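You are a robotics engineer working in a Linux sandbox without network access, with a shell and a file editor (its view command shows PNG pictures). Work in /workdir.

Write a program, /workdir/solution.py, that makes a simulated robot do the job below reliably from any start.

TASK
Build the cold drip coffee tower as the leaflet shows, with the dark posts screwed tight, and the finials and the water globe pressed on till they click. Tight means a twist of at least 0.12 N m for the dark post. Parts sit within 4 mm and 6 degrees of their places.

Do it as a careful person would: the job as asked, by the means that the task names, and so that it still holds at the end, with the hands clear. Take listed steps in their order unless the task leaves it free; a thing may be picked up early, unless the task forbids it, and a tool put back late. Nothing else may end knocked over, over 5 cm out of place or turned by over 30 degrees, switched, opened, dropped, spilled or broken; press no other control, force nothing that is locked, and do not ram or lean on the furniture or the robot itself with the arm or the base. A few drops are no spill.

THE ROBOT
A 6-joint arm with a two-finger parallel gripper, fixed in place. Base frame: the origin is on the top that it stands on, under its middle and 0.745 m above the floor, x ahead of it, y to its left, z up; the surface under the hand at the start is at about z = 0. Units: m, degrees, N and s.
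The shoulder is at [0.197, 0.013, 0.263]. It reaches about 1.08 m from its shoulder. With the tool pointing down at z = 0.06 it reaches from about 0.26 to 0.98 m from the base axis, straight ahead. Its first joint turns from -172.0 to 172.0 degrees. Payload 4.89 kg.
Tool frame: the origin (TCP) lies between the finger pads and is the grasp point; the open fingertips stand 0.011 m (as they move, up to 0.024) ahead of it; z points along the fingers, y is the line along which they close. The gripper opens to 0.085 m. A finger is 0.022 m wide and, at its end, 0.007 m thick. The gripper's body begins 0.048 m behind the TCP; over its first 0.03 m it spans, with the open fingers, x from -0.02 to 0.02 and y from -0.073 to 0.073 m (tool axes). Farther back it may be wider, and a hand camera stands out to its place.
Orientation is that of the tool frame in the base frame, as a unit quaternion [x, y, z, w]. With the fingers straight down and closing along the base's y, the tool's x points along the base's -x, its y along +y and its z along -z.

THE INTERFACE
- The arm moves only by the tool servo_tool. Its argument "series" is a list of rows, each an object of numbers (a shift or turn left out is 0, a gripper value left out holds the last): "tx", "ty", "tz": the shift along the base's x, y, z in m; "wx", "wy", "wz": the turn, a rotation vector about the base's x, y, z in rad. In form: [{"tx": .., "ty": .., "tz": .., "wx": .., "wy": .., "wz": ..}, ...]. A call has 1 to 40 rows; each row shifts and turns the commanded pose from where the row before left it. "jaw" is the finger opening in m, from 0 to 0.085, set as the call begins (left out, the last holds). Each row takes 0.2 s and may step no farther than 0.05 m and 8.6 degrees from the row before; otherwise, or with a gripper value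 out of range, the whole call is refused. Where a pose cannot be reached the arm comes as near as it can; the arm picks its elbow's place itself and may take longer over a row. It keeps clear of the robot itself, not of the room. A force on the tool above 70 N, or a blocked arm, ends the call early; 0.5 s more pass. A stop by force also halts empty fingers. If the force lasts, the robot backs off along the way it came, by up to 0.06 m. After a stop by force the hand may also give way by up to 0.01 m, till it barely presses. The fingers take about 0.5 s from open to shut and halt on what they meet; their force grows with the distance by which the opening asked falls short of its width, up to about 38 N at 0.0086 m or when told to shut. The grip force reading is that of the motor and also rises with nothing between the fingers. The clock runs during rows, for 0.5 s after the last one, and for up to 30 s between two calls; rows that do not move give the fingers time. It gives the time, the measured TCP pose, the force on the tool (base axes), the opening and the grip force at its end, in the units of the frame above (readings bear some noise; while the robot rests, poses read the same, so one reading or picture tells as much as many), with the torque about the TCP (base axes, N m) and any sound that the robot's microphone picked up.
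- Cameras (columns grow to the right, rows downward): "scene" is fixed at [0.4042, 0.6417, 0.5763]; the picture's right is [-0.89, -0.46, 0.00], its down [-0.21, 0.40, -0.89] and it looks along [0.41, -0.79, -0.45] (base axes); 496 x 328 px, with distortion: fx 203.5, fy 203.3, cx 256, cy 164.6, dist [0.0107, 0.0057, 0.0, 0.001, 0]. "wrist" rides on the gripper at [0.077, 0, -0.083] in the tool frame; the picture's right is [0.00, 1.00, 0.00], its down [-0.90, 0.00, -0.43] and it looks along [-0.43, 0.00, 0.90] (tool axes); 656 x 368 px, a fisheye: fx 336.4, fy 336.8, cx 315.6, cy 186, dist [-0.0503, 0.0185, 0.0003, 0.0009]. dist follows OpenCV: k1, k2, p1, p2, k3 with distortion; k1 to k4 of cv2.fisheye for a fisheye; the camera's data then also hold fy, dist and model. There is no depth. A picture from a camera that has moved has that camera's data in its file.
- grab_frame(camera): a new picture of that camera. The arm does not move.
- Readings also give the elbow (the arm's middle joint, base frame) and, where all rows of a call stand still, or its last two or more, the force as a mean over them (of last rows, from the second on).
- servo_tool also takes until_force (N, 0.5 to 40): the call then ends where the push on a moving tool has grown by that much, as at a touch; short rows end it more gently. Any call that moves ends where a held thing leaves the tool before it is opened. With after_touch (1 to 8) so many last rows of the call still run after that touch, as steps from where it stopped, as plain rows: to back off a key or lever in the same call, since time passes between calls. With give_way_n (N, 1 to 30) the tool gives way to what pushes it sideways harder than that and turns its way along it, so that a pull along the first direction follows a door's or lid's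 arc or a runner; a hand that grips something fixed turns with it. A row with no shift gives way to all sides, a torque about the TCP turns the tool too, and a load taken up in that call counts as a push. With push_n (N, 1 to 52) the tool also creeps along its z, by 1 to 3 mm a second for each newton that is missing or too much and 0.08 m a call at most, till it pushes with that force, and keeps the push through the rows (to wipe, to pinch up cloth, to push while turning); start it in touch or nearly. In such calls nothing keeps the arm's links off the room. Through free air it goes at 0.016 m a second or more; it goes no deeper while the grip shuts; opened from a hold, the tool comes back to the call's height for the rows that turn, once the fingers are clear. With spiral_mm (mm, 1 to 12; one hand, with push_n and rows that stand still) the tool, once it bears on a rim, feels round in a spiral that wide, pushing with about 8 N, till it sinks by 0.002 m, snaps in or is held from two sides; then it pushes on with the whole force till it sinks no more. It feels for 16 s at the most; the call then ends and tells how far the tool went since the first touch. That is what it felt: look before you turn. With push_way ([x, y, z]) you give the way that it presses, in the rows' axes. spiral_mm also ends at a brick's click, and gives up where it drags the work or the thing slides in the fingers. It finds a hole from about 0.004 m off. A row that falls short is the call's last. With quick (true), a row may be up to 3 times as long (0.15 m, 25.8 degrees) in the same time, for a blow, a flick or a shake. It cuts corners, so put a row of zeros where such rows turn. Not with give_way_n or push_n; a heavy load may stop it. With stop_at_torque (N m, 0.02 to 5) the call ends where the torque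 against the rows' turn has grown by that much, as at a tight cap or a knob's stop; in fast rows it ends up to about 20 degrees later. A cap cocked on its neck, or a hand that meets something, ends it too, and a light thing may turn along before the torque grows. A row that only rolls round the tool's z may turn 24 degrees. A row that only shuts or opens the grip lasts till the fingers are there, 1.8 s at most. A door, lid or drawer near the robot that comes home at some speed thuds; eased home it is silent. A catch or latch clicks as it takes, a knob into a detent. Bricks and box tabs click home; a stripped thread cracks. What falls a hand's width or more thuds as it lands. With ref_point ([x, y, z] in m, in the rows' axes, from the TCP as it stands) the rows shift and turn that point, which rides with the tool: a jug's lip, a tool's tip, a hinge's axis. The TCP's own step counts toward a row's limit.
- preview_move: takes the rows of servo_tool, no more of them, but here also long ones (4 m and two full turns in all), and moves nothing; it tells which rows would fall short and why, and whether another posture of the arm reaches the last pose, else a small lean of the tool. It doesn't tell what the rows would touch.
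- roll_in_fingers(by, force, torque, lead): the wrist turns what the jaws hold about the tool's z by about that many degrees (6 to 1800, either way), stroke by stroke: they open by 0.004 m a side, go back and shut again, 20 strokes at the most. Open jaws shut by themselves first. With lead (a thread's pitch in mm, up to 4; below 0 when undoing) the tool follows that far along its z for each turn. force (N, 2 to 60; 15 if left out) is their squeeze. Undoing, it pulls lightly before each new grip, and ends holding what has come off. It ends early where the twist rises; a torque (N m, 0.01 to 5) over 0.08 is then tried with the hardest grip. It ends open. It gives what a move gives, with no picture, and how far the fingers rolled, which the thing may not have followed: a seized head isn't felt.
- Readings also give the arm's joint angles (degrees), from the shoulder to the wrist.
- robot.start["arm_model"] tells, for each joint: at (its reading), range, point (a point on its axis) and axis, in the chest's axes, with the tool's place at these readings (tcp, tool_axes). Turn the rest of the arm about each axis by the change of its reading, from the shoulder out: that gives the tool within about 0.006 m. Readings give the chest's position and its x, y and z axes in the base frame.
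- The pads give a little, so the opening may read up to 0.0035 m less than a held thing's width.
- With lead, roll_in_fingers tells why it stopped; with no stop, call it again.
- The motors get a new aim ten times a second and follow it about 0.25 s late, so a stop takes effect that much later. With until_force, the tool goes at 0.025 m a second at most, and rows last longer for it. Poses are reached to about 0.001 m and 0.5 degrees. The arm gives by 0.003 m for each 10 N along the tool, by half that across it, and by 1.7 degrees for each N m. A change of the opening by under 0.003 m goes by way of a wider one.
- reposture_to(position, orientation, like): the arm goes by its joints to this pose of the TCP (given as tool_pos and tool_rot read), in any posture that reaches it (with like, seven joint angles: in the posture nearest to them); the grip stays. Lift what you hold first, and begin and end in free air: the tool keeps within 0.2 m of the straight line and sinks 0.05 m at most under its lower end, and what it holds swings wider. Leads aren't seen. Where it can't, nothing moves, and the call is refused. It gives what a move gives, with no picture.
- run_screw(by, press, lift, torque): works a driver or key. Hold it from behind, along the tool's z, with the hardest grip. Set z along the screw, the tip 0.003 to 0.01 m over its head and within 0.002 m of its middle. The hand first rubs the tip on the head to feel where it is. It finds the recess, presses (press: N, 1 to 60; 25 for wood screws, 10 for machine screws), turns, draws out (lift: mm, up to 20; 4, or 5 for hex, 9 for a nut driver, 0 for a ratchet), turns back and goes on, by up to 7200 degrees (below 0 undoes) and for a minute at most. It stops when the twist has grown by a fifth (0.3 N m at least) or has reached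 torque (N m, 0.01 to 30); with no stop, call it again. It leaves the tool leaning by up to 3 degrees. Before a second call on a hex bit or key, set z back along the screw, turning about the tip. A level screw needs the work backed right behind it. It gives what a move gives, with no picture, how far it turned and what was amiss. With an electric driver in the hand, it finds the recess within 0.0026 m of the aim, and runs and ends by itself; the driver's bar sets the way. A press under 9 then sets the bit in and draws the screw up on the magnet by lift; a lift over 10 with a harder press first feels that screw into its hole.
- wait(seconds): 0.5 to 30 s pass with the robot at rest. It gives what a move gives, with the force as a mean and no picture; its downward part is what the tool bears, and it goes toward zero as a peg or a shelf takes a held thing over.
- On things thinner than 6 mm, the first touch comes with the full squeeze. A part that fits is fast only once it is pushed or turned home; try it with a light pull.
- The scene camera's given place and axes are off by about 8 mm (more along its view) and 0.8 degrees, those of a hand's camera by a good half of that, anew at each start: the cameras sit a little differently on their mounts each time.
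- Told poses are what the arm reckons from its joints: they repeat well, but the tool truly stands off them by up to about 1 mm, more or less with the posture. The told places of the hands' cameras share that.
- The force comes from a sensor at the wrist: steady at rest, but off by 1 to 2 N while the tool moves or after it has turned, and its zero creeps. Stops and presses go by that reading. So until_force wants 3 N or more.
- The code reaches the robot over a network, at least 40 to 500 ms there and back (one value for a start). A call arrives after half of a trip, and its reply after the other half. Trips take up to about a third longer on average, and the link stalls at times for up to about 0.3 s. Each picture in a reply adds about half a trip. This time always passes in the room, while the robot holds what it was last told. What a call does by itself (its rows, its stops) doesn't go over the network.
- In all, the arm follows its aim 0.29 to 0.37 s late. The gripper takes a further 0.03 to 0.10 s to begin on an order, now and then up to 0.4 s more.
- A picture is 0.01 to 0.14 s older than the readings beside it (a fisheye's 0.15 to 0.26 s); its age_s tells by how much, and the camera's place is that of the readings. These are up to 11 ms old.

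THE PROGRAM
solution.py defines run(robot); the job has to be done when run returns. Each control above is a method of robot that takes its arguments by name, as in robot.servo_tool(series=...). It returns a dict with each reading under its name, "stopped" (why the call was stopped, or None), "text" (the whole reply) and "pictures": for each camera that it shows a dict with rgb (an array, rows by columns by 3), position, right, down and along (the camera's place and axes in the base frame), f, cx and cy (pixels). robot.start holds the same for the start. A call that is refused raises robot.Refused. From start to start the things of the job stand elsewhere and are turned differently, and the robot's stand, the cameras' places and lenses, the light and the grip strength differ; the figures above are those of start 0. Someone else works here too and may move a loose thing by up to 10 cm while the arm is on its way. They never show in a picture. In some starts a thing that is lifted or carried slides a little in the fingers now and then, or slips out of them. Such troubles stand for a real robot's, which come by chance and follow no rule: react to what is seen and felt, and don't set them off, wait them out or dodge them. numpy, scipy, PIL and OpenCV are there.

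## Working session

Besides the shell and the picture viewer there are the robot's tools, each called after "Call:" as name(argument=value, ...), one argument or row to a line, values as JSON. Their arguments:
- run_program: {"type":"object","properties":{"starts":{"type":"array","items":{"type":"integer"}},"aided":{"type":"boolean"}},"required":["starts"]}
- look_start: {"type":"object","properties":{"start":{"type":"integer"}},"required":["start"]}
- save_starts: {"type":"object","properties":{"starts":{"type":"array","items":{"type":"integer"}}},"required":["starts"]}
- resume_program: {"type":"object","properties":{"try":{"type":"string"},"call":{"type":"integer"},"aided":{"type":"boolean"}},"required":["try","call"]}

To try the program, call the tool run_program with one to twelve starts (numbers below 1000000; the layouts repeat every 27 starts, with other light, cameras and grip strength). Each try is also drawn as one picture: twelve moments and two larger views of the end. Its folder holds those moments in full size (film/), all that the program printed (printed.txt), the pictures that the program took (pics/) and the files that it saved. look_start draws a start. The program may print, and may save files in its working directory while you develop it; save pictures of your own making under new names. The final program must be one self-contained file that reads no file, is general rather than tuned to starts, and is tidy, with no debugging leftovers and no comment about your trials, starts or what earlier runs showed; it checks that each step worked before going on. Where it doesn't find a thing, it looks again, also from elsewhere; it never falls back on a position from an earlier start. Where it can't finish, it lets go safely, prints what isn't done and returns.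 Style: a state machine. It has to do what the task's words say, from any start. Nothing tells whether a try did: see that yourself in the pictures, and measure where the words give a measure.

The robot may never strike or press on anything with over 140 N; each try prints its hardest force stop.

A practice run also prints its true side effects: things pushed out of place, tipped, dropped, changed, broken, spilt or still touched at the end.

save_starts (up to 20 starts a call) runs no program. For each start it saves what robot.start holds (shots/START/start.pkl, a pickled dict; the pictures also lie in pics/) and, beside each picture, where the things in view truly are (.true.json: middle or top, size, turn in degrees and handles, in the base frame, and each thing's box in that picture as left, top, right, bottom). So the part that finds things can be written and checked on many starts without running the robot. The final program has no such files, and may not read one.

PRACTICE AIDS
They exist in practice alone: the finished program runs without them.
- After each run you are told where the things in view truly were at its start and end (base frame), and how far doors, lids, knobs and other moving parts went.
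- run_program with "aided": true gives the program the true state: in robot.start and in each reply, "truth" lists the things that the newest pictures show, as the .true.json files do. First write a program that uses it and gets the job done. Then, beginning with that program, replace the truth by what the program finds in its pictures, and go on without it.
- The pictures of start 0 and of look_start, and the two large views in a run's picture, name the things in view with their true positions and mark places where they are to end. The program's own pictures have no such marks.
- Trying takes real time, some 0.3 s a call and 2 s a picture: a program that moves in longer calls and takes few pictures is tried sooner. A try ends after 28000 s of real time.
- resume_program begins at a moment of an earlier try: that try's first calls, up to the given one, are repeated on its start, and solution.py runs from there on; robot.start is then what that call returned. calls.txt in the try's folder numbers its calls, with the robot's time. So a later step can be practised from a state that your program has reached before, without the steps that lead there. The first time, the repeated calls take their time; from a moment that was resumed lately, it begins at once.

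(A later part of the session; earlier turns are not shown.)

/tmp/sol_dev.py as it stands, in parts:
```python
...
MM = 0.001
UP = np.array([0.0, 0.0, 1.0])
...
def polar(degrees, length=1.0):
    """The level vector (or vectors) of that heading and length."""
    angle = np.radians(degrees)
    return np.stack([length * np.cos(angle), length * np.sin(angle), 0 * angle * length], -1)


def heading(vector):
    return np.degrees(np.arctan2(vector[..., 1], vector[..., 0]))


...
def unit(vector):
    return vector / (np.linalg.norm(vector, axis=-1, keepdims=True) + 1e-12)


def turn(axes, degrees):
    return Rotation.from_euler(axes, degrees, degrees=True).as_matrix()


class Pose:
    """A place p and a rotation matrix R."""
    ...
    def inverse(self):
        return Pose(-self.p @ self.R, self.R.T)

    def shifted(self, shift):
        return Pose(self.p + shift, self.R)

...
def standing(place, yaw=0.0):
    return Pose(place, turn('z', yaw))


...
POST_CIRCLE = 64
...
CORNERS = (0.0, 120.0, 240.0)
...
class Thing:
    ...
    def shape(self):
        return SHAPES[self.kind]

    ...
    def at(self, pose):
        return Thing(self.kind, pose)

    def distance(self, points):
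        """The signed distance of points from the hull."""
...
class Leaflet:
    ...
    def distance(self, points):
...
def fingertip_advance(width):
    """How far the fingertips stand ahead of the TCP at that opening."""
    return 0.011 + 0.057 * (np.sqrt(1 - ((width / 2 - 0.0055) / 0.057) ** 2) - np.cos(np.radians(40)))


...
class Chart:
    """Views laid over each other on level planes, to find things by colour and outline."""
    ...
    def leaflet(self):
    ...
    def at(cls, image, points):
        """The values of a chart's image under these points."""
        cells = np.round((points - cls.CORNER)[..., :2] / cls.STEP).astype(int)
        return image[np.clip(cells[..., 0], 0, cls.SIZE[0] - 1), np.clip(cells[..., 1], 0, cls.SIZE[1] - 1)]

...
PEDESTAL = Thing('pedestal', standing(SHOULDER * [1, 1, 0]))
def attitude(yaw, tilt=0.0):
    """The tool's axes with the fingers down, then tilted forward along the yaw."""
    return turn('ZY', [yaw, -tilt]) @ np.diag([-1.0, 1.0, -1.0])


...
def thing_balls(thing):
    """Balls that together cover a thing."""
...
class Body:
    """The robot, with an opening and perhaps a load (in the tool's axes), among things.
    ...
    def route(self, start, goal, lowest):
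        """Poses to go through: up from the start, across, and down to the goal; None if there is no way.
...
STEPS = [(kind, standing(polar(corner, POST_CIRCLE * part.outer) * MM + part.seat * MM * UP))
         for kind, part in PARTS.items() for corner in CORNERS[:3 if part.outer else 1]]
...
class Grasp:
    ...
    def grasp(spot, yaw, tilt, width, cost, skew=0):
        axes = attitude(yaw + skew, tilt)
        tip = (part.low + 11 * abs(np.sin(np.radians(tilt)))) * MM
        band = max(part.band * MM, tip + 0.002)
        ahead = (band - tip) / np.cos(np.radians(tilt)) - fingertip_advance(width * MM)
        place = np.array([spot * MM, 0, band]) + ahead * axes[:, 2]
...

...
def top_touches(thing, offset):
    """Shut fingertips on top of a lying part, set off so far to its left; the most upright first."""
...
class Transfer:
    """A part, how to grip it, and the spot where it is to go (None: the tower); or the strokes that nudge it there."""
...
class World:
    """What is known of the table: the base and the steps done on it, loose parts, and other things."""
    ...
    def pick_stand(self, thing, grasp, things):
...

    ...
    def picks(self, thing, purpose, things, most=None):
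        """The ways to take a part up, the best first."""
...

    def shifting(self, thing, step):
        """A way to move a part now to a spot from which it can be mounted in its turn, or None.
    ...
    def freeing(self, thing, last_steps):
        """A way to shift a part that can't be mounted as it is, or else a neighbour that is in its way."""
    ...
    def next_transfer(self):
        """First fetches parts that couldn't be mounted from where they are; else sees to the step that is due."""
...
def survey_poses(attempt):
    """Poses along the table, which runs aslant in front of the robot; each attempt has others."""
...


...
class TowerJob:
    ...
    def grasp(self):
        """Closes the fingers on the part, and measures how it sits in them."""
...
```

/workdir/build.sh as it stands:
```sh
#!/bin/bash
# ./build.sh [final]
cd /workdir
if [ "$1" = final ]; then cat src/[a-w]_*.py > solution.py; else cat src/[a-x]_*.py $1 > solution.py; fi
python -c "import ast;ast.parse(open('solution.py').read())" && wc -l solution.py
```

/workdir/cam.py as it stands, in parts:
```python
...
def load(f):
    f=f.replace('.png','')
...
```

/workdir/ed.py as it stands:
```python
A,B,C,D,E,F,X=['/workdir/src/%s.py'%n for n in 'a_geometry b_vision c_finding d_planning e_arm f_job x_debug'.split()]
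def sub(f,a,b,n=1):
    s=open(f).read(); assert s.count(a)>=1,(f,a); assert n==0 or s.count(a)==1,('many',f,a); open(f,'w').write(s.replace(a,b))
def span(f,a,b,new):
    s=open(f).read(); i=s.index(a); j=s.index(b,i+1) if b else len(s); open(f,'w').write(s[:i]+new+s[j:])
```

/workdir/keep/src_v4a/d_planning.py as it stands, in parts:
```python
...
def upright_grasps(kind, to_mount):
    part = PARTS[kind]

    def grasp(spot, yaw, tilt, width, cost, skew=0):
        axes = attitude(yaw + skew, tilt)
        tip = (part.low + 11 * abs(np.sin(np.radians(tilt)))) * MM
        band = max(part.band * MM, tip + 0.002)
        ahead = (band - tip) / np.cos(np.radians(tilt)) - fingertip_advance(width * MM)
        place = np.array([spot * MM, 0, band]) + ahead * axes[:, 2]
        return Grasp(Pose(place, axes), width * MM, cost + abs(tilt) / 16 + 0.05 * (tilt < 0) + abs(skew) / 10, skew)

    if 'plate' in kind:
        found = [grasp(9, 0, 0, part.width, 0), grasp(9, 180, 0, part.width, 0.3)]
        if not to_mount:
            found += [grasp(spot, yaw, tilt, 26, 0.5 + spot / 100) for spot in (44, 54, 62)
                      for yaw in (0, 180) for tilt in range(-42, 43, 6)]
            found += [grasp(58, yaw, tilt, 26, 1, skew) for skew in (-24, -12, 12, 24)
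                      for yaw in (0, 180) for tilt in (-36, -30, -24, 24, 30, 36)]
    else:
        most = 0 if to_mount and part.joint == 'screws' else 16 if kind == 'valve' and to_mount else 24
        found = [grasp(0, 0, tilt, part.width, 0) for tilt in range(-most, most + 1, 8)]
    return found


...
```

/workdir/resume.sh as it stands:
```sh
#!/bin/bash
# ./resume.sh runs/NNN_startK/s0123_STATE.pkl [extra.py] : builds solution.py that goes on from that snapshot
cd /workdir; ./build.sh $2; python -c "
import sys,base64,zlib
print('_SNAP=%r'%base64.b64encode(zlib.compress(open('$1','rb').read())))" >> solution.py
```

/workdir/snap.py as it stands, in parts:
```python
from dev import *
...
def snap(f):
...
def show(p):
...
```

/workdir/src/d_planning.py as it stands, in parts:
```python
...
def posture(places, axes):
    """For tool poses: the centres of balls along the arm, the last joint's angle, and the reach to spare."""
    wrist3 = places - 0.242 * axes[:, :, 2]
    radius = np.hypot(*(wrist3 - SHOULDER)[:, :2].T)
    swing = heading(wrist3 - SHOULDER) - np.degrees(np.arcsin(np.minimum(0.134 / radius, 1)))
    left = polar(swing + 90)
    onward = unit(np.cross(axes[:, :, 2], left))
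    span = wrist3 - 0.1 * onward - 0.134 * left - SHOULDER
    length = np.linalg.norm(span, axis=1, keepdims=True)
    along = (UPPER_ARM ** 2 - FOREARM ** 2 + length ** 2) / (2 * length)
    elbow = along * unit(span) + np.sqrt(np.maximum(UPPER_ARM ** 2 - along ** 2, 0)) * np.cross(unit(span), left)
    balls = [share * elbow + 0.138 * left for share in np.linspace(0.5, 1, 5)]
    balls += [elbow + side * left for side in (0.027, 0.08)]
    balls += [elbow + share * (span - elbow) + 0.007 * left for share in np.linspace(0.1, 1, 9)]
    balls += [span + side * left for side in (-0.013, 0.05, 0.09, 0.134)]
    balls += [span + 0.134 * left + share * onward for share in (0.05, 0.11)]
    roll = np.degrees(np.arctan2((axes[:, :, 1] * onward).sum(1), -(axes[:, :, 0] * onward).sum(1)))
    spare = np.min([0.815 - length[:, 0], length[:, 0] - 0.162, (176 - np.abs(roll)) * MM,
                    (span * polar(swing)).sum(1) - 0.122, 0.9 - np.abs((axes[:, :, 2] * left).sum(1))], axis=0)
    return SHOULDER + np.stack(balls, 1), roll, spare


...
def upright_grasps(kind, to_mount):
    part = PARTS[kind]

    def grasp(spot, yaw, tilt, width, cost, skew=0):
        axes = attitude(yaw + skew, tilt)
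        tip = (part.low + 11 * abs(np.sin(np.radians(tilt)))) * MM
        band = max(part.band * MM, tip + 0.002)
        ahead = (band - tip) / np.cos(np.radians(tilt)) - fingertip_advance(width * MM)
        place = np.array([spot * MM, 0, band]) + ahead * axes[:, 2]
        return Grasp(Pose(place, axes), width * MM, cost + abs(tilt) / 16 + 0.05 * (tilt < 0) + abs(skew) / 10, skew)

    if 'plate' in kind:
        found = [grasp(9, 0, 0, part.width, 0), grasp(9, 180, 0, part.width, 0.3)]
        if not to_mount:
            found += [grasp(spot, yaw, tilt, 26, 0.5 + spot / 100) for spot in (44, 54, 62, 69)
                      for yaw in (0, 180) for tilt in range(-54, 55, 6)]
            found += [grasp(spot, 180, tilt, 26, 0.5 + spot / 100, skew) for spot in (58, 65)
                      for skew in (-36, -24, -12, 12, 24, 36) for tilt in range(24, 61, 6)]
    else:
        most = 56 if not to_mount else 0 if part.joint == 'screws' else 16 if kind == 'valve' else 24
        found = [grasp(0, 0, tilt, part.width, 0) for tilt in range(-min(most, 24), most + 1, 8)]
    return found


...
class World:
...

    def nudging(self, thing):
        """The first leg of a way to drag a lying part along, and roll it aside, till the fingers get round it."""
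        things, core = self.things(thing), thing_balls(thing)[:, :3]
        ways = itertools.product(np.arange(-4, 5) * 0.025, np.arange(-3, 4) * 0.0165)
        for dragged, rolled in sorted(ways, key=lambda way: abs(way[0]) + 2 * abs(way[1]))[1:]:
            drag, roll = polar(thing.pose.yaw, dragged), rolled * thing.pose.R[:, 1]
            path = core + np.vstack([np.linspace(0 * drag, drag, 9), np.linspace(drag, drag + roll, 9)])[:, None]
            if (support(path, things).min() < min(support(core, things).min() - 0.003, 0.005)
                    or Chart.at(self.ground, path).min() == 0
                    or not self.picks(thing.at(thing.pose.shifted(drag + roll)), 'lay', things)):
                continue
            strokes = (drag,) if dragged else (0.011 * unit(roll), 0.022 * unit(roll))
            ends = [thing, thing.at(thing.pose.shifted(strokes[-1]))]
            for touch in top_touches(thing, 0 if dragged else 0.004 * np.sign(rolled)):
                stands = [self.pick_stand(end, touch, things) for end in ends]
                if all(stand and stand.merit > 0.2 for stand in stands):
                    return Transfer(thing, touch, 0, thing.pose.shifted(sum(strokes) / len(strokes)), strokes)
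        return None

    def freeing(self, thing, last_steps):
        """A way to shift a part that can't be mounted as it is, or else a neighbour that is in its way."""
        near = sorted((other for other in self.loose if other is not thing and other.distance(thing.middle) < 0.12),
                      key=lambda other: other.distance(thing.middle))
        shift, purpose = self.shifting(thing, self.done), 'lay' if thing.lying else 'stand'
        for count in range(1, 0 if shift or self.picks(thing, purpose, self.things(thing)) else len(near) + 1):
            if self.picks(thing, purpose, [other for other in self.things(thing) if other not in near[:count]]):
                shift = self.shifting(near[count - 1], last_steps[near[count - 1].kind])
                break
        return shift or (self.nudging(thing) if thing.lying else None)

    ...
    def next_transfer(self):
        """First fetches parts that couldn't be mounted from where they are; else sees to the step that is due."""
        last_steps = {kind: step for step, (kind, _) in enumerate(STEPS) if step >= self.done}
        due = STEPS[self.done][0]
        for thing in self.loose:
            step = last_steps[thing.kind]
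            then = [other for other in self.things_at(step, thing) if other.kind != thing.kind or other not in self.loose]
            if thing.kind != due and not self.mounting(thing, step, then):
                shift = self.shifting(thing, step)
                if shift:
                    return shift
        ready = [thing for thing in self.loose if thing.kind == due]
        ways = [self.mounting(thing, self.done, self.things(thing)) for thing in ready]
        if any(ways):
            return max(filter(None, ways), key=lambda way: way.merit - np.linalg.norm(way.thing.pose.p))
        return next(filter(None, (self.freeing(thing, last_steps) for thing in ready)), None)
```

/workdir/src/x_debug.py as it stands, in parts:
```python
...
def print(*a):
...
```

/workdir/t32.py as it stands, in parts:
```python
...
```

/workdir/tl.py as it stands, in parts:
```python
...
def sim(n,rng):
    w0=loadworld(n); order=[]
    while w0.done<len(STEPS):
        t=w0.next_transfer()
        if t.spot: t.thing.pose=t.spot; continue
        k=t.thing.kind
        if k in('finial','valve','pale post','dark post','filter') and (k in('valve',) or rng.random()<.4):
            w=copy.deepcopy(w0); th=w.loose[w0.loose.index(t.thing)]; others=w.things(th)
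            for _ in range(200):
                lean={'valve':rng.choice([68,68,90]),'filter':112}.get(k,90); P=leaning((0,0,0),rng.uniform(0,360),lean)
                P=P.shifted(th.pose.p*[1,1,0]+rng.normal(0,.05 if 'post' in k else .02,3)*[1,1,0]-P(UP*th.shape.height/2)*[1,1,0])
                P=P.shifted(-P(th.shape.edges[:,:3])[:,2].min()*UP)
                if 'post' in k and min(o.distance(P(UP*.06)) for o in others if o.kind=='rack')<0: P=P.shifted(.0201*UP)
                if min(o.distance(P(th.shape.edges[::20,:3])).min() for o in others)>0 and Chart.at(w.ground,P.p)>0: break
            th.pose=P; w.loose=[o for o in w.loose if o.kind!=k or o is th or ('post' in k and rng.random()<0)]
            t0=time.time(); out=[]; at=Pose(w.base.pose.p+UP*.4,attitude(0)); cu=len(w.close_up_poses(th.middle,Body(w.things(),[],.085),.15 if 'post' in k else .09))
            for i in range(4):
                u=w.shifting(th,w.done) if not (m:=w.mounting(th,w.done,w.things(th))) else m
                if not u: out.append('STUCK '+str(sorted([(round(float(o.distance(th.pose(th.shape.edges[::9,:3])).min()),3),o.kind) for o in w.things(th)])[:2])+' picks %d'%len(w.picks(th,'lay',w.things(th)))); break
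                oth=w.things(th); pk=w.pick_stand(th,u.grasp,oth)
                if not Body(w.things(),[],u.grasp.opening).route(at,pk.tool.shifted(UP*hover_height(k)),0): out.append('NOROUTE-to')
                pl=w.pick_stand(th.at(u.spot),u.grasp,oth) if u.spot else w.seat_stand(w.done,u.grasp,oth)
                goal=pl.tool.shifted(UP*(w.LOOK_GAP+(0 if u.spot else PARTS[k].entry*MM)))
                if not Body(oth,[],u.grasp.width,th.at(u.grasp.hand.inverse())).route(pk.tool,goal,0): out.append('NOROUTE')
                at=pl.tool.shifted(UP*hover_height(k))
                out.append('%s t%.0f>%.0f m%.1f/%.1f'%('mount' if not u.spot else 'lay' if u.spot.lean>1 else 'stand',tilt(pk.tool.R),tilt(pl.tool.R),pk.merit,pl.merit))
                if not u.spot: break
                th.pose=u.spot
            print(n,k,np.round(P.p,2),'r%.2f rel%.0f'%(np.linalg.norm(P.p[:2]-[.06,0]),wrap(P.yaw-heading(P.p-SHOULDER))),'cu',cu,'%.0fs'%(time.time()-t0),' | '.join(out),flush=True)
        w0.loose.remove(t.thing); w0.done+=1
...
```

```bash
cd /workdir; head -52 runs/025_start19/log.txt | cut -c1-170
```

```text
== step 10 pale post [0.704 -0.435 0.010] tilt 180 skew 0 spot [0.651 -0.382 0.010] lean 90 LYING 90 call 363 t 0
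    fit v70 pale post x1 dof3 score 0.89 n201 d[-0.1 0.6 0.0] r[0.0 0.0 -0.1] err[1.3 -0.4 0.1]
    fit v70 pale post x1 dof3 score 0.89 n201 d[-0.1 0.6 0.0] r[0.0 0.0 -0.1] err[1.3 -0.4 0.1]
    feel 3 from [0.2 0.2 14.7] to [0.3 -0.0 4.6] F [0.3, 0.4, 0.4] w 0.0
    wipe [-53.1 53.0 0.0] went [-52.3 52.6 -0.3] F [1.8, -1.0, 3.4] None
    nudged ['[-53.1 53.0 0.0]']
    fit v71 pale post x1 dof3 score 0.90 n201 d[-2.7 1.8 0.0] r[0.0 0.0 -0.2] err[1.0 -0.7 1.1]
    fit v71 pale post x1 dof3 score 0.90 n201 d[-2.7 1.9 0.0] r[0.0 0.0 -0.2] err[1.0 -0.7 1.1]
== step 10 pale post [0.654 -0.382 0.010] tilt 180 skew 0 spot [0.665 -0.370 0.010] lean 90 LYING 90 call 378 t 992.3
    fit v72 pale post x1 dof3 score 0.90 n202 d[-0.3 -0.2 0.0] r[0.0 0.0 0.1] err[1.0 -0.4 1.1]
    fit v72 pale post x1 dof3 score 0.90 n202 d[-0.3 -0.2 0.0] r[0.0 0.0 0.1] err[1.0 -0.4 1.1]
    feel 3 from [0.9 0.1 15.0] to [-0.2 0.2 3.0] F [0.3, -0.1, -0.2] w 0.0
    wipe [7.8 7.8 -0.0] went [8.2 7.8 -1.0] F [-0.5, 1.7, 3.0] None
    feel 3 from [-0.3 0.2 14.6] to [-0.4 0.2 4.3] F [-0.4, 0.3, 0.1] w 0.0
    wipe [15.6 15.5 -0.0] went [15.8 15.0 -2.7] F [-1.0, 0.2, 2.9] None
    nudged ['[7.8 7.8 -0.0]', '[15.6 15.5 -0.0]']
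    fit v73 pale post x1 dof3 score 0.84 n201 d[1.9 0.6 0.0] r[0.0 0.0 -1.1] err[0.6 -0.8 0.1]
    fit v73 pale post x1 dof3 score 0.84 n201 d[1.9 0.6 0.0] r[0.0 0.0 -1.1] err[0.6 -0.8 0.1]
== step 10 pale post [0.664 -0.373 0.010] tilt -102 skew 0 spot [0.525 -0.170 0.009] lean 90 LYING 90 call 400 t 1032.5
    fit v74 pale post x1 dof3 score 0.88 n179 d[-0.3 -0.0 0.0] r[0.0 0.0 0.1] err[0.4 -0.6 0.1]
    fit v74 pale post x1 dof3 score 0.88 n179 d[-0.3 -0.0 0.0] r[0.0 0.0 0.1] err[0.4 -0.5 0.1]
    feel 6 from [0.1 0.7 57.8] to [-0.4 0.7 0.6] F [0.7, 0.3, 0.4] w 0.0266
    fit v75 pale post x1 dof4 score 0.88 n94 d[0.1 -0.1 0.0] r[0.0 -0.1 0.1] err[1.4 -0.7 1.1]
    gripped 0.0185 29.3 load [-92.7 0.5 1.6]
    held v76 match 0.86 -> 0.86 [-0.0 -0.0 0.0] lean 0.0 err[0.5 -1.2 0.7] size[0.019 0.019 0.124]
    feel 4 from [0.2 0.1 27.0] to [-0.3 -0.3 6.3] F [-0.4, 0.3, -0.5] w 0.0185
    fit v77 pale post x1 dof3 score 0.90 n203 d[1.0 0.4 0.0] r[0.0 0.0 -0.4] err[0.8 -1.2 -0.8]
    fit v77 pale post x1 dof3 score 0.90 n203 d[1.0 0.4 0.0] r[0.0 0.0 -0.4] err[0.9 -1.2 -0.8]
== step 10 pale post [0.524 -0.171 0.009] tilt 30 skew 0  LYING 90 call 425 t 1079.6
    fit v78 pale post x1 dof3 score 0.91 n203 d[1.0 0.6 0.0] r[0.0 0.0 -0.0] err[0.3 -0.2 -0.8]
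    fit v78 pale post x1 dof3 score 0.91 n203 d[1.0 0.6 0.0] r[0.0 0.0 -0.0] err[0.3 -0.2 -0.8]
    feel 6 from [0.4 0.2 57.8] to [-0.0 -0.4 0.1] F [0.1, 0.0, -0.5] w 0.0326
    fit v79 pale post x1 dof4 score 0.91 n180 d[0.4 -0.1 0.0] r[0.0 0.4 -0.0] err[0.4 0.2 0.4]
    gripped 0.0189 29.8 load [41.8 0.6 101.6]
   AIM call 440 t 1112.6
    held v80 match 0.84 -> 0.84 [0.0 -0.0 0.0] lean 0.0 err[-0.4 -0.6 -0.5] size[0.019 0.019 0.124]
    fit v80 base x10 dof3 score 0.56 n168 d[1.3 -1.0 0.0] r[0.0 0.0 2.7] err[1.4 -2.6 -4.5]
    fit v80 dark post x1 dof2 score 0.00 n0 d[0.0 0.0 0.0] r[0.0 0.0 0.0] err[1.9 0.9 -0.0]
    feel 5 from [-0.0 -0.5 23.7] to [0.1 -0.7 21.4] F [0.5, 0.3, 0.0] w 0.0189
    feel 5 from [-0.3 0.0 24.3] to [0.6 -0.2 6.2] F [0.2, -1.9, 0.6] w 0.0189
    fit v81 base x11 dof3 score 0.87 n243 d[-0.4 0.1 0.0] r[0.0 0.0 -0.9] err[1.0 -2.4 -4.5]
    fit v81 pale post x1 dof3 score 0.87 n174 d[-1.2 -0.1 -0.4] r[0.0 0.0 0.0] err[0.2 0.2 -0.4]
== step 11 valve plate [0.555 0.084 0.000] tilt -0 skew 0   call 456 t 1135.5
    fit v82 valve plate x1 dof3 score 0.95 n395 d[0.4 0.1 0.0] r[0.0 0.0 -0.0] 
    fit v82 valve plate x1 dof3 score 0.95 n395 d[0.4 0.1 0.0] r[0.0 0.0 -0.0] 
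    feel 6 from [-0.4 -0.3 37.7] to [-0.5 0.0 0.5] F [0.3, -0.2, 0.3] w 0.0788
    fit v83 valve plate x1 dof3 score 0.94 n342 d[-0.2 0.0 0.0] r[0.0 0.0 0.0] 
    gripped 0.0681 30.1 load [9.4 0.3 18.6]
   AIM call 471 t 1162.3
    held v84 match 0.90 -> 0.90 [0.0 -0.0 0.0] lean 0.0 err[11.7 11.5 -0.3] size[0.136 0.122 0.010]
    fit v84 base x11 dof3 score 0.74 n741 d[-0.8 1.1 0.0] r[0.0 0.0 -1.6] err[0.5 -1.1 -4.5]
    fit v84 pale post x3 dof3 score 0.87 n314 d[0.1 0.2 0.0] r[0.0 0.0 -0.1] err[-0.0 -0.2 -0.0]
```

```bash
cd /workdir && python - <<'E'
from ed import *
span(D,"    def nudging(self","    def freeing(",'''    def may_slide(self, thing, *legs):
        """Whether a part stays on the table, and meets nothing, when it is shifted by these legs in turn."""
        corners = np.cumsum([0 * UP, *legs], axis=0)
        path = thing_balls(thing)[:, :3] + np.linspace(corners[:-1], corners[1:], 9).reshape(-1, 1, 3)
        gaps = np.min([other.distance(path) for other in self.things(thing)], axis=(0, 2))
        return gaps.min() > min(gaps[0] - 0.003, 0.005) and Chart.at(self.ground, path[-1]).min() > 0

    def nudging(self, thing):
        """The first leg of a way to drag a lying part along, and roll it aside, till the fingers get round it."""
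        things, left = self.things(thing), thing.pose.R[:, 1]
        ways = itertools.product(np.arange(-4, 5) * 0.025, np.arange(-3, 4) * 0.0165)
        for dragged, rolled in sorted(ways, key=lambda way: abs(way[0]) + 2 * abs(way[1]))[1:]:
            drag, roll = polar(thing.pose.yaw, dragged), rolled * left
            if self.may_slide(thing, drag, roll) and self.picks(thing.at(thing.pose.shifted(drag + roll)), 'lay', things):
                strokes = (drag,) if dragged else (0.011 * unit(roll), 0.022 * unit(roll))
                ends = [thing, thing.at(thing.pose.shifted(strokes[-1]))]
                for touch in top_touches(thing, 0 if dragged else 0.004 * np.sign(rolled)):
                    stands = [self.pick_stand(end, touch, things) for end in ends]
                    if all(stand and stand.merit > 0.2 for stand in stands):
                        return Transfer(thing, touch, 0, thing.pose.shifted(sum(strokes) / len(strokes)), strokes)
        return None

    def drawing_near(self, thing):
        """A way to drag a plate that lies too far off for a grip toward the robot, or None."""
        way, things = unit((PEDESTAL.pose.p - thing.pose.p) * [1, 1, 0]), self.things(thing)
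        if 'plate' not in thing.kind or self.picks(thing, 'stand', things):
            return None
        edge = max(thing.pose(polar(CORNERS, POST_CIRCLE * MM) + thing.shape.height * UP), key=way.dot) + 0.006 * way
        for tilt, aside in itertools.product((48, 54, 60), (0, -30, 30)):
            axes, stroke = attitude(heading(-way) - 7, tilt), polar(heading(way) + aside, 0.05)
            tool = Pose(edge + axes @ (-0.011, 0, -fingertip_advance(0)), axes)
            touch = Grasp(thing.pose.inverse() @ tool, 0.0, spare=0.0)
            if self.pick_stand(thing, touch, things) and self.may_slide(thing, stroke):
                return Transfer(thing, touch, 0, thing.pose.shifted(stroke), (stroke,))
        return None

''')
sub(D,"(self.nudging(thing) if thing.lying else None)","(self.nudging(thing) if thing.lying else self.drawing_near(thing))")
sub(D,"                shift = self.shifting(thing, step)\n","                shift = self.shifting(thing, step) or self.drawing_near(thing)\n")
E
python t32.py 'runs/024_start19/s0363_C*'; cat > t34.py <<'E'
from t31 import *
j=snap('runs/022_start21/s0042*'); w=j.world
t=[t for t in w.loose if t.kind=='valve plate'][0]; t.pose=t.pose.shifted((.068,0,0))
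n=w.next_transfer(); p=w.pick_stand(n.thing,n.grasp,w.things(n.thing)).tool; print(n.thing.kind,n.strokes,show(p),[p((x,0,.024)).round(3) for x in(-.011,.011)])
w=World(); w.ground=np.ones(Chart.SIZE); w.others=[PEDESTAL]
for r in np.arange(1.06,1.16,.02):
    print('%.2f'%r,''.join('g' if w.picks(t,'stand',[]) else 'd' if w.drawing_near(t) else '-' for t in [Thing('valve plate',standing(np.array([.06,0,0])+polar(-20,r),160+yaw)) for yaw in range(0,120,8)]))
E
python t34.py
```

```text
## runs/024_start19/s0363_C* [('pale post', array([ 0.66 , -0.391,  0.01 ]), 90)]
pale post ROLL (array([ 0.651, -0.382,  0.01 ]), 90) [ 0.678 -0.399  0.043] yaw -138 tilt 12 roll 98 span 0.701 0.078 8.9 s
pale post ROLL (array([ 0.662, -0.37 ,  0.01 ]), 90) [ 0.627 -0.344  0.043] yaw -138 tilt 12 roll 99 span 0.629 0.077 4.2 s
pale post  (array([ 0.525, -0.17 ,  0.009]), 90) [ 0.601 -0.304  0.031] yaw -45 tilt -12 roll 8 span 0.570 0.168 3.5 s
pale post  None [ 0.525 -0.06   0.025] yaw 90 tilt -60 roll -86 span 0.386 0.034 0.2 s
['[0.635 0.004 0.191] yaw -33 tilt -13 roll 18 span 0.541 0.158', '[0.375 0.177 0.37 ] yaw -135 tilt -10 roll 138 span 0.384 0.038']
dark post () [ 0.715 -0.321  0.108] yaw -70 tilt -0 roll 33 span 0.623 0.143 [array([ 0.719, -0.332,  0.084]), array([ 0.711, -0.311,  0.084])]
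1.06 ggggggggggggggg
1.08 ggggggg--gggggg
1.10 ggggg------gggg
1.12 -gg------------
1.14 ---------------
```

```bash
cd /workdir && python - <<'E'
import pickle
s=pickle.load(open('shots/0/start.pkl','rb'))
m=s['arm_model']
for j in (m['joints'] if isinstance(m,dict) and 'joints' in m else [m]): print(j)
E
```

```text
{'at': [-84.64, -9.7, 0.0, 125.06, 115.4, 90.0, -84.67], 'range': [[-170.0, 170.0], [-95.0, 112.0], [0.0, 0.0], [2.0, 164.0], [-66.0, 273.0], [-170.0, 170.0], [-175.0, 175.0]], 'point': [[0.06, 0.0, 0.0], [0.1974, 0.0129, 0.0], [0.1974, 0.0129, 0.0], [0.0603, 0.0719, 0.419], [0.0934, -0.2807, 0.251], [0.2198, -0.2689, 0.251], [0.2291, -0.3685, 0.1511]], 'axis': [[0.0, 0.0, 1.0], [0.9956, 0.0934, 0.0], [0.0, 0.0, 0.0], [0.9956, 0.0934, 0.0], [-0.9956, -0.0934, 0.0], [-0.0934, 0.9956, -0.0007], [0.0001, -0.0007, -1.0]], 'slides': [False, False, False, False, False, False, False], 'tcp': [0.2292, -0.3686, 0.0091], 'tool_axes': [[-1.0, -0.0005, -0.0001], [-0.0005, 1.0, -0.0007], [0.0001, -0.0007, -1.0]]}
```

```bash
cd /workdir && python - <<'E'
from ed import *
sub(D,"(176 - np.abs(roll))","(174 - np.abs(roll))")
sub(D,'''            found += [grasp(spot, 180, tilt, 26, 0.5 + spot / 100, skew) for spot in (58, 65)
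                      for skew in (-36, -24, -12, 12, 24, 36) for tilt in range(24, 61, 6)]''','''            found += [grasp(spot, yaw, tilt if yaw else -tilt, 26, 0.5 + spot / 100, skew) for spot in (58, 65)
                      for yaw in (0, 180) for skew in (-24, -12, 12, 24) for tilt in range(24, 49, 6)]''')
sub(D,"for tilt in range(-54, 55, 6)]","for tilt in range(-48, 49, 6)]")
sub(D,"(44, 54, 62, 69)","(44, 54, 62)")
sub(D,'''for spot in (58, 65)
                      for yaw in (0, 180) for skew''','''
                      for yaw in (0, 180) for skew''')
sub(D,"grasp(spot, yaw, tilt if yaw else -tilt, 26, 0.5 + spot / 100, skew) \n","grasp(58, yaw, tilt if yaw else -tilt, 26, 1, skew)\n")
span(D,"        for tilt, aside in itertools.product((48","            touch = Grasp(thing.pose.inverse() @ tool",'''        for tilt, side, aside in itertools.product((42, 48, 54, 60), (1, -1), (0, -30, 30)):
            axes = attitude(heading(-way) - 7, tilt) @ turn('z', 90 * side)
            tool = Pose(edge + axes @ (0, 0.007 * side, -fingertip_advance(0)), axes)
            stroke = polar(heading(way) + aside, 0.05)
''')
E
sed -i 's/\[p((x,0,.024)).round(3) for x in(-.011,.011)\]/[p((0,x,.0241)).round(4) for x in(-.007,.007)]/' t34.py; python t34.py
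```

```text
dark post () [ 0.715 -0.321  0.108] yaw -70 tilt -0 roll 33 span 0.623 0.141 [array([ 0.7084, -0.3239,  0.084 ]), array([ 0.7215, -0.3191,  0.084 ])]
1.06 ggggggggggggggg
1.08 gggggggddgggggg
1.10 ggggggddddddggg
1.12 gdgddd-----dddd
1.14 ---------------
```

```bash
cd /workdir && python - <<'E'
from ed import *
sub(D,"for tilt in range(-48, 49, 6)]","for tilt in range(-42, 43, 6)]")
sub(D,"for tilt in range(24, 49, 6)]","for tilt in (24, 30, 36)]")
sub(D,"if 'plate' not in thing.kind or self.picks(thing, 'stand', things):","if 'plate' not in thing.kind or np.linalg.norm(thing.pose.p - PEDESTAL.pose.p) < 1:")
E
cat >> t34.py <<'E'
w=j.world; t=[t for t in w.loose if t.kind=='valve plate'][0]
print(len(w.picks(t,'stand',w.things(t))),Chart.at(w.ground,thing_balls(t)[:,:3]).min(),[w.may_slide(t,polar(160+a,.05)) for a in(0,30,-30)],[(o.kind,o.distance(thing_balls(t)[:,:3]).min().round(3)) for o in w.things(t) if o.distance(t.middle)<.2])
E
python t34.py
```

```text
dark post () [ 0.715 -0.321  0.108] yaw -70 tilt -0 roll 33 span 0.623 0.141 [array([ 0.7084, -0.3239,  0.084 ]), array([ 0.7215, -0.3191,  0.084 ])]
1.06 gggggggddgggggg
1.08 ggggggddddggggg
1.10 ggggdddddddddgg
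1.12 dddddd-----dddd
1.14 ---------------
0 0.006 [np.True_, np.True_, np.False_] [('ring plate', np.float64(0.125)), ('clutter', np.float64(0.093))]
```

```bash
cd /workdir && cat >> t34.py <<'E'
way=unit((PEDESTAL.pose.p-t.pose.p)*[1,1,0]); edge=max(t.pose(polar(CORNERS,.064)+.01*UP),key=way.dot)+.006*way
for tilt in (36,42,48,54,60):
  for d in (-7,0,10,-20):
    axes=attitude(heading(-way)+d,tilt)@turn('z',90); p=Pose(edge+axes@(0,.007,-fingertip_advance(0)),axes)
    print(tilt,d,show(p),why(Body(w.things(t),[],0),p,w.things(t)))
print(w.leaflet.pose((-.153,.21,.265)),w.leaflet.pose((-.153,-.21,.265)))
E
python t34.py | tail -21
```

```text
36 -7 [ 1.04  -0.332  0.034] yaw -116 tilt 0 roll 90 span 0.808 0.007 [('self', -1.0), ('base', -1.0), ('studs', -1.0)]
36 0 [ 1.039 -0.333  0.034] yaw -109 tilt 0 roll 84 span 0.806 0.009 [('dark post', -0.021), ('pale post', -0.013), ('dark post', -0.003)]
36 10 [ 1.039 -0.335  0.034] yaw -99 tilt 0 roll 74 span 0.807 0.008 [('pale post', -0.023), ('dark post', -0.017), ('pale post', -0.003)]
36 -20 [ 1.041 -0.331  0.034] yaw -129 tilt 0 roll 103 span 0.817 -0.002 [('self', -1.0), ('base', -1.0), ('studs', -1.0)]
42 -7 [ 1.037 -0.331  0.033] yaw -116 tilt 0 roll 90 span 0.796 0.019 [('dark post', -0.045), ('dark post', -0.027), ('pale post', -0.009)]
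42 0 [ 1.037 -0.332  0.033] yaw -109 tilt 0 roll 84 span 0.794 0.021 [('dark post', -0.045), ('pale post', -0.028), ('dark post', -0.026)]
42 10 [ 1.036 -0.334  0.033] yaw -99 tilt 0 roll 75 span 0.794 0.021 [('pale post', -0.051), ('dark post', -0.045), ('pale post', -0.022)]
42 -20 [ 1.039 -0.329  0.033] yaw -129 tilt 0 roll 102 span 0.806 0.009 [('dark post', -0.03), ('dark post', -0.006), ('dark post', 0.002)]
48 -7 [ 1.035 -0.33   0.031] yaw -116 tilt 0 roll 90 span 0.788 0.027 [('dark post', -0.05), ('dark post', -0.045), ('pale post', -0.013)]
48 0 [ 1.035 -0.332  0.031] yaw -109 tilt 0 roll 84 span 0.785 0.03 [('dark post', -0.045), ('dark post', -0.043), ('pale post', -0.032)]
48 10 [ 1.034 -0.334  0.031] yaw -99 tilt 0 roll 76 span 0.786 0.029 [('pale post', -0.048), ('dark post', -0.045), ('pale post', -0.039)]
48 -20 [ 1.037 -0.328  0.031] yaw -129 tilt 0 roll 101 span 0.799 0.016 [('dark post', -0.034), ('dark post', -0.011), ('dark post', 0.006)]
54 -7 [ 1.033 -0.329  0.03 ] yaw -116 tilt 0 roll 90 span 0.784 0.031 [('dark post', -0.054), ('dark post', -0.04), ('pale post', -0.01)]
54 0 [ 1.033 -0.331  0.03 ] yaw -109 tilt 0 roll 85 span 0.781 0.034 [('dark post', -0.05), ('dark post', -0.035), ('pale post', -0.028)]
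54 10 [ 1.032 -0.333  0.03 ] yaw -99 tilt 0 roll 77 span 0.782 0.033 [('pale post', -0.05), ('dark post', -0.041), ('pale post', -0.037)]
54 -20 [ 1.035 -0.326  0.03 ] yaw -129 tilt 0 roll 100 span 0.796 0.019 [('dark post', -0.029), ('dark post', -0.017), ('rack', 0.01)]
60 -7 [ 1.032 -0.328  0.028] yaw -116 tilt 0 roll 90 span 0.784 0.031 [('dark post', -0.054), ('dark post', -0.033), ('rack', -0.019)]
60 0 [ 1.031 -0.33   0.028] yaw -109 tilt 0 roll 86 span 0.781 0.034 [('dark post', -0.045), ('pale post', -0.03), ('dark post', -0.028)]
60 10 [ 1.03  -0.333  0.028] yaw -99 tilt 0 roll 79 span 0.782 0.033 [('pale post', -0.05), ('dark post', -0.036), ('dark post', -0.033)]
60 -20 [ 1.034 -0.325  0.028] yaw -129 tilt 0 roll 99 span 0.797 0.018 [('dark post', -0.024), ('dark post', -0.013), ('rack', -0.009)]
[ 0.29006275 -0.26722137  0.265     ] [ 0.58181927 -0.56934409  0.265     ]
```

```bash
cd /workdir && python - <<'E'
from ed import *
span(D,"        for tilt, side, aside in itertools.product((42","            tool = Pose(edge",'''        for tilt, swing, side, aside in itertools.product((36, 42, 48, 54), (0, -20, 15), (1, -1), (0, -30, 30)):
            axes = attitude(heading(-way) + swing, tilt) @ turn('z', 90 * side)
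''')
E
cat > t35.py <<'E'
from t31 import *
import copy
j=snap('runs/022_start21/s0042*'); w=j.world
t=[t for t in w.loose if t.kind=='valve plate'][0]; t.pose=t.pose.shifted((.068,0,0))
while w.done<13:
    t0=time.time(); n=w.next_transfer()
    if not n: print('stuck'); break
    st=w.pick_stand(n.thing,n.grasp,w.things(n.thing)).tool
    print(w.done,n.thing.kind,n.strokes,n.spot and n.spot.p.round(3),show(st),'%.1f'%(time.time()-t0), bool(Body(w.things(),[],n.grasp.opening).route(survey_poses(0)[2],st.shifted(.05*UP),0)))
    if n.spot: n.thing.pose=n.spot
    else: w.loose.remove(n.thing); w.done+=1
E
python t35.py
```

```text
0 dark post () None [ 0.715 -0.321  0.108] yaw -70 tilt -0 roll 33 span 0.623 0.141 0.6 True
1 dark post () None [ 0.768 -0.351  0.108] yaw -80 tilt -0 roll 44 span 0.684 0.13 0.6 True
2 valve plate (array([-0.0471376 ,  0.01667472,  0.        ]),) [ 1.061 -0.354  0.   ] [ 1.039 -0.329  0.033] yaw -129 tilt 0 roll 102 span 0.806 0.009 0.2 True
2 valve plate () [0.57 0.16 0.  ] [ 1.007 -0.322  0.028] yaw -31 tilt 24 roll 4 span 0.804 0.011 0.4 True
2 dark post () None [ 0.82  -0.38   0.108] yaw -120 tilt -0 roll 84 span 0.744 0.071 0.3 True
3 carafe () None [ 0.483 -0.049  0.081] yaw -20 tilt -0 roll -5 span 0.310 0.148 0.3 True
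4 ring plate () None [ 0.861 -0.242  0.018] yaw -137 tilt -0 roll 111 span 0.726 0.063 0.2 True
5 glass () None [ 0.518 -0.21   0.068] yaw -40 tilt -0 roll -0 span 0.388 0.174 0.2 True
6 filter () None [0.607 0.07  0.061] yaw -10 tilt -0 roll 3 span 0.437 0.171 0.2 True
7 dish () None [0.773 0.003 0.027] yaw -30 tilt -0 roll 19 span 0.600 0.155 0.2 True
8 pale post () None [ 0.686 -0.375  0.12 ] yaw -40 tilt -0 roll -1 span 0.625 0.173 0.2 True
9 pale post () None [ 0.738 -0.403  0.12 ] yaw -40 tilt -0 roll -0 span 0.685 0.13 0.2 True
10 pale post () None [ 0.791 -0.432  0.12 ] yaw -40 tilt -0 roll 0 span 0.745 0.07 0.1 True
11 valve plate () None [0.578 0.157 0.018] yaw -20 tilt -0 roll 23 span 0.425 0.151 0.1 True
12 finial () None [ 0.615 -0.009  0.026] yaw -10 tilt -0 roll -5 span 0.438 0.169 0.1 True
```

```bash
cd /workdir && python - <<'E'
s=open('tl.py').read()
s=s.replace("u=w.shifting(th,w.done) if not","u=w.freeing(th,{k:i for i,(k,_) in enumerate(STEPS)}) if not").replace("for i in range(4):","for i in range(7):")
s=s.replace("                oth=w.things(th); pk=","                if u.thing is not th: out.append('shift '+u.thing.kind); u.thing.pose=u.spot; continue\n                if u.strokes: out.append('nudge%d'%len(u.strokes)); th.pose=u.spot; continue\n                oth=w.things(th); pk=")
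s=s.replace("rng.choice([68,68,90])","rng.choice([68,120])").replace("k in('finial','valve','pale post','dark post','filter')","k in('finial','valve','pale post','dark post','filter','glass','carafe','globe')").replace("'filter':112}","'filter':112,'globe':rng.uniform(60,110)}")
open('tl.py','w').write(s)
E
(python tl.py 0 > /tmp/tl0.txt 2>&1 &) ; (python tl.py 1 > /tmp/tl1.txt 2>&1 &); mkdir -p keep/src_v5 && cp src/* keep/src_v5/ && ./build.sh drop.py
```

```text
2118 solution.py
```

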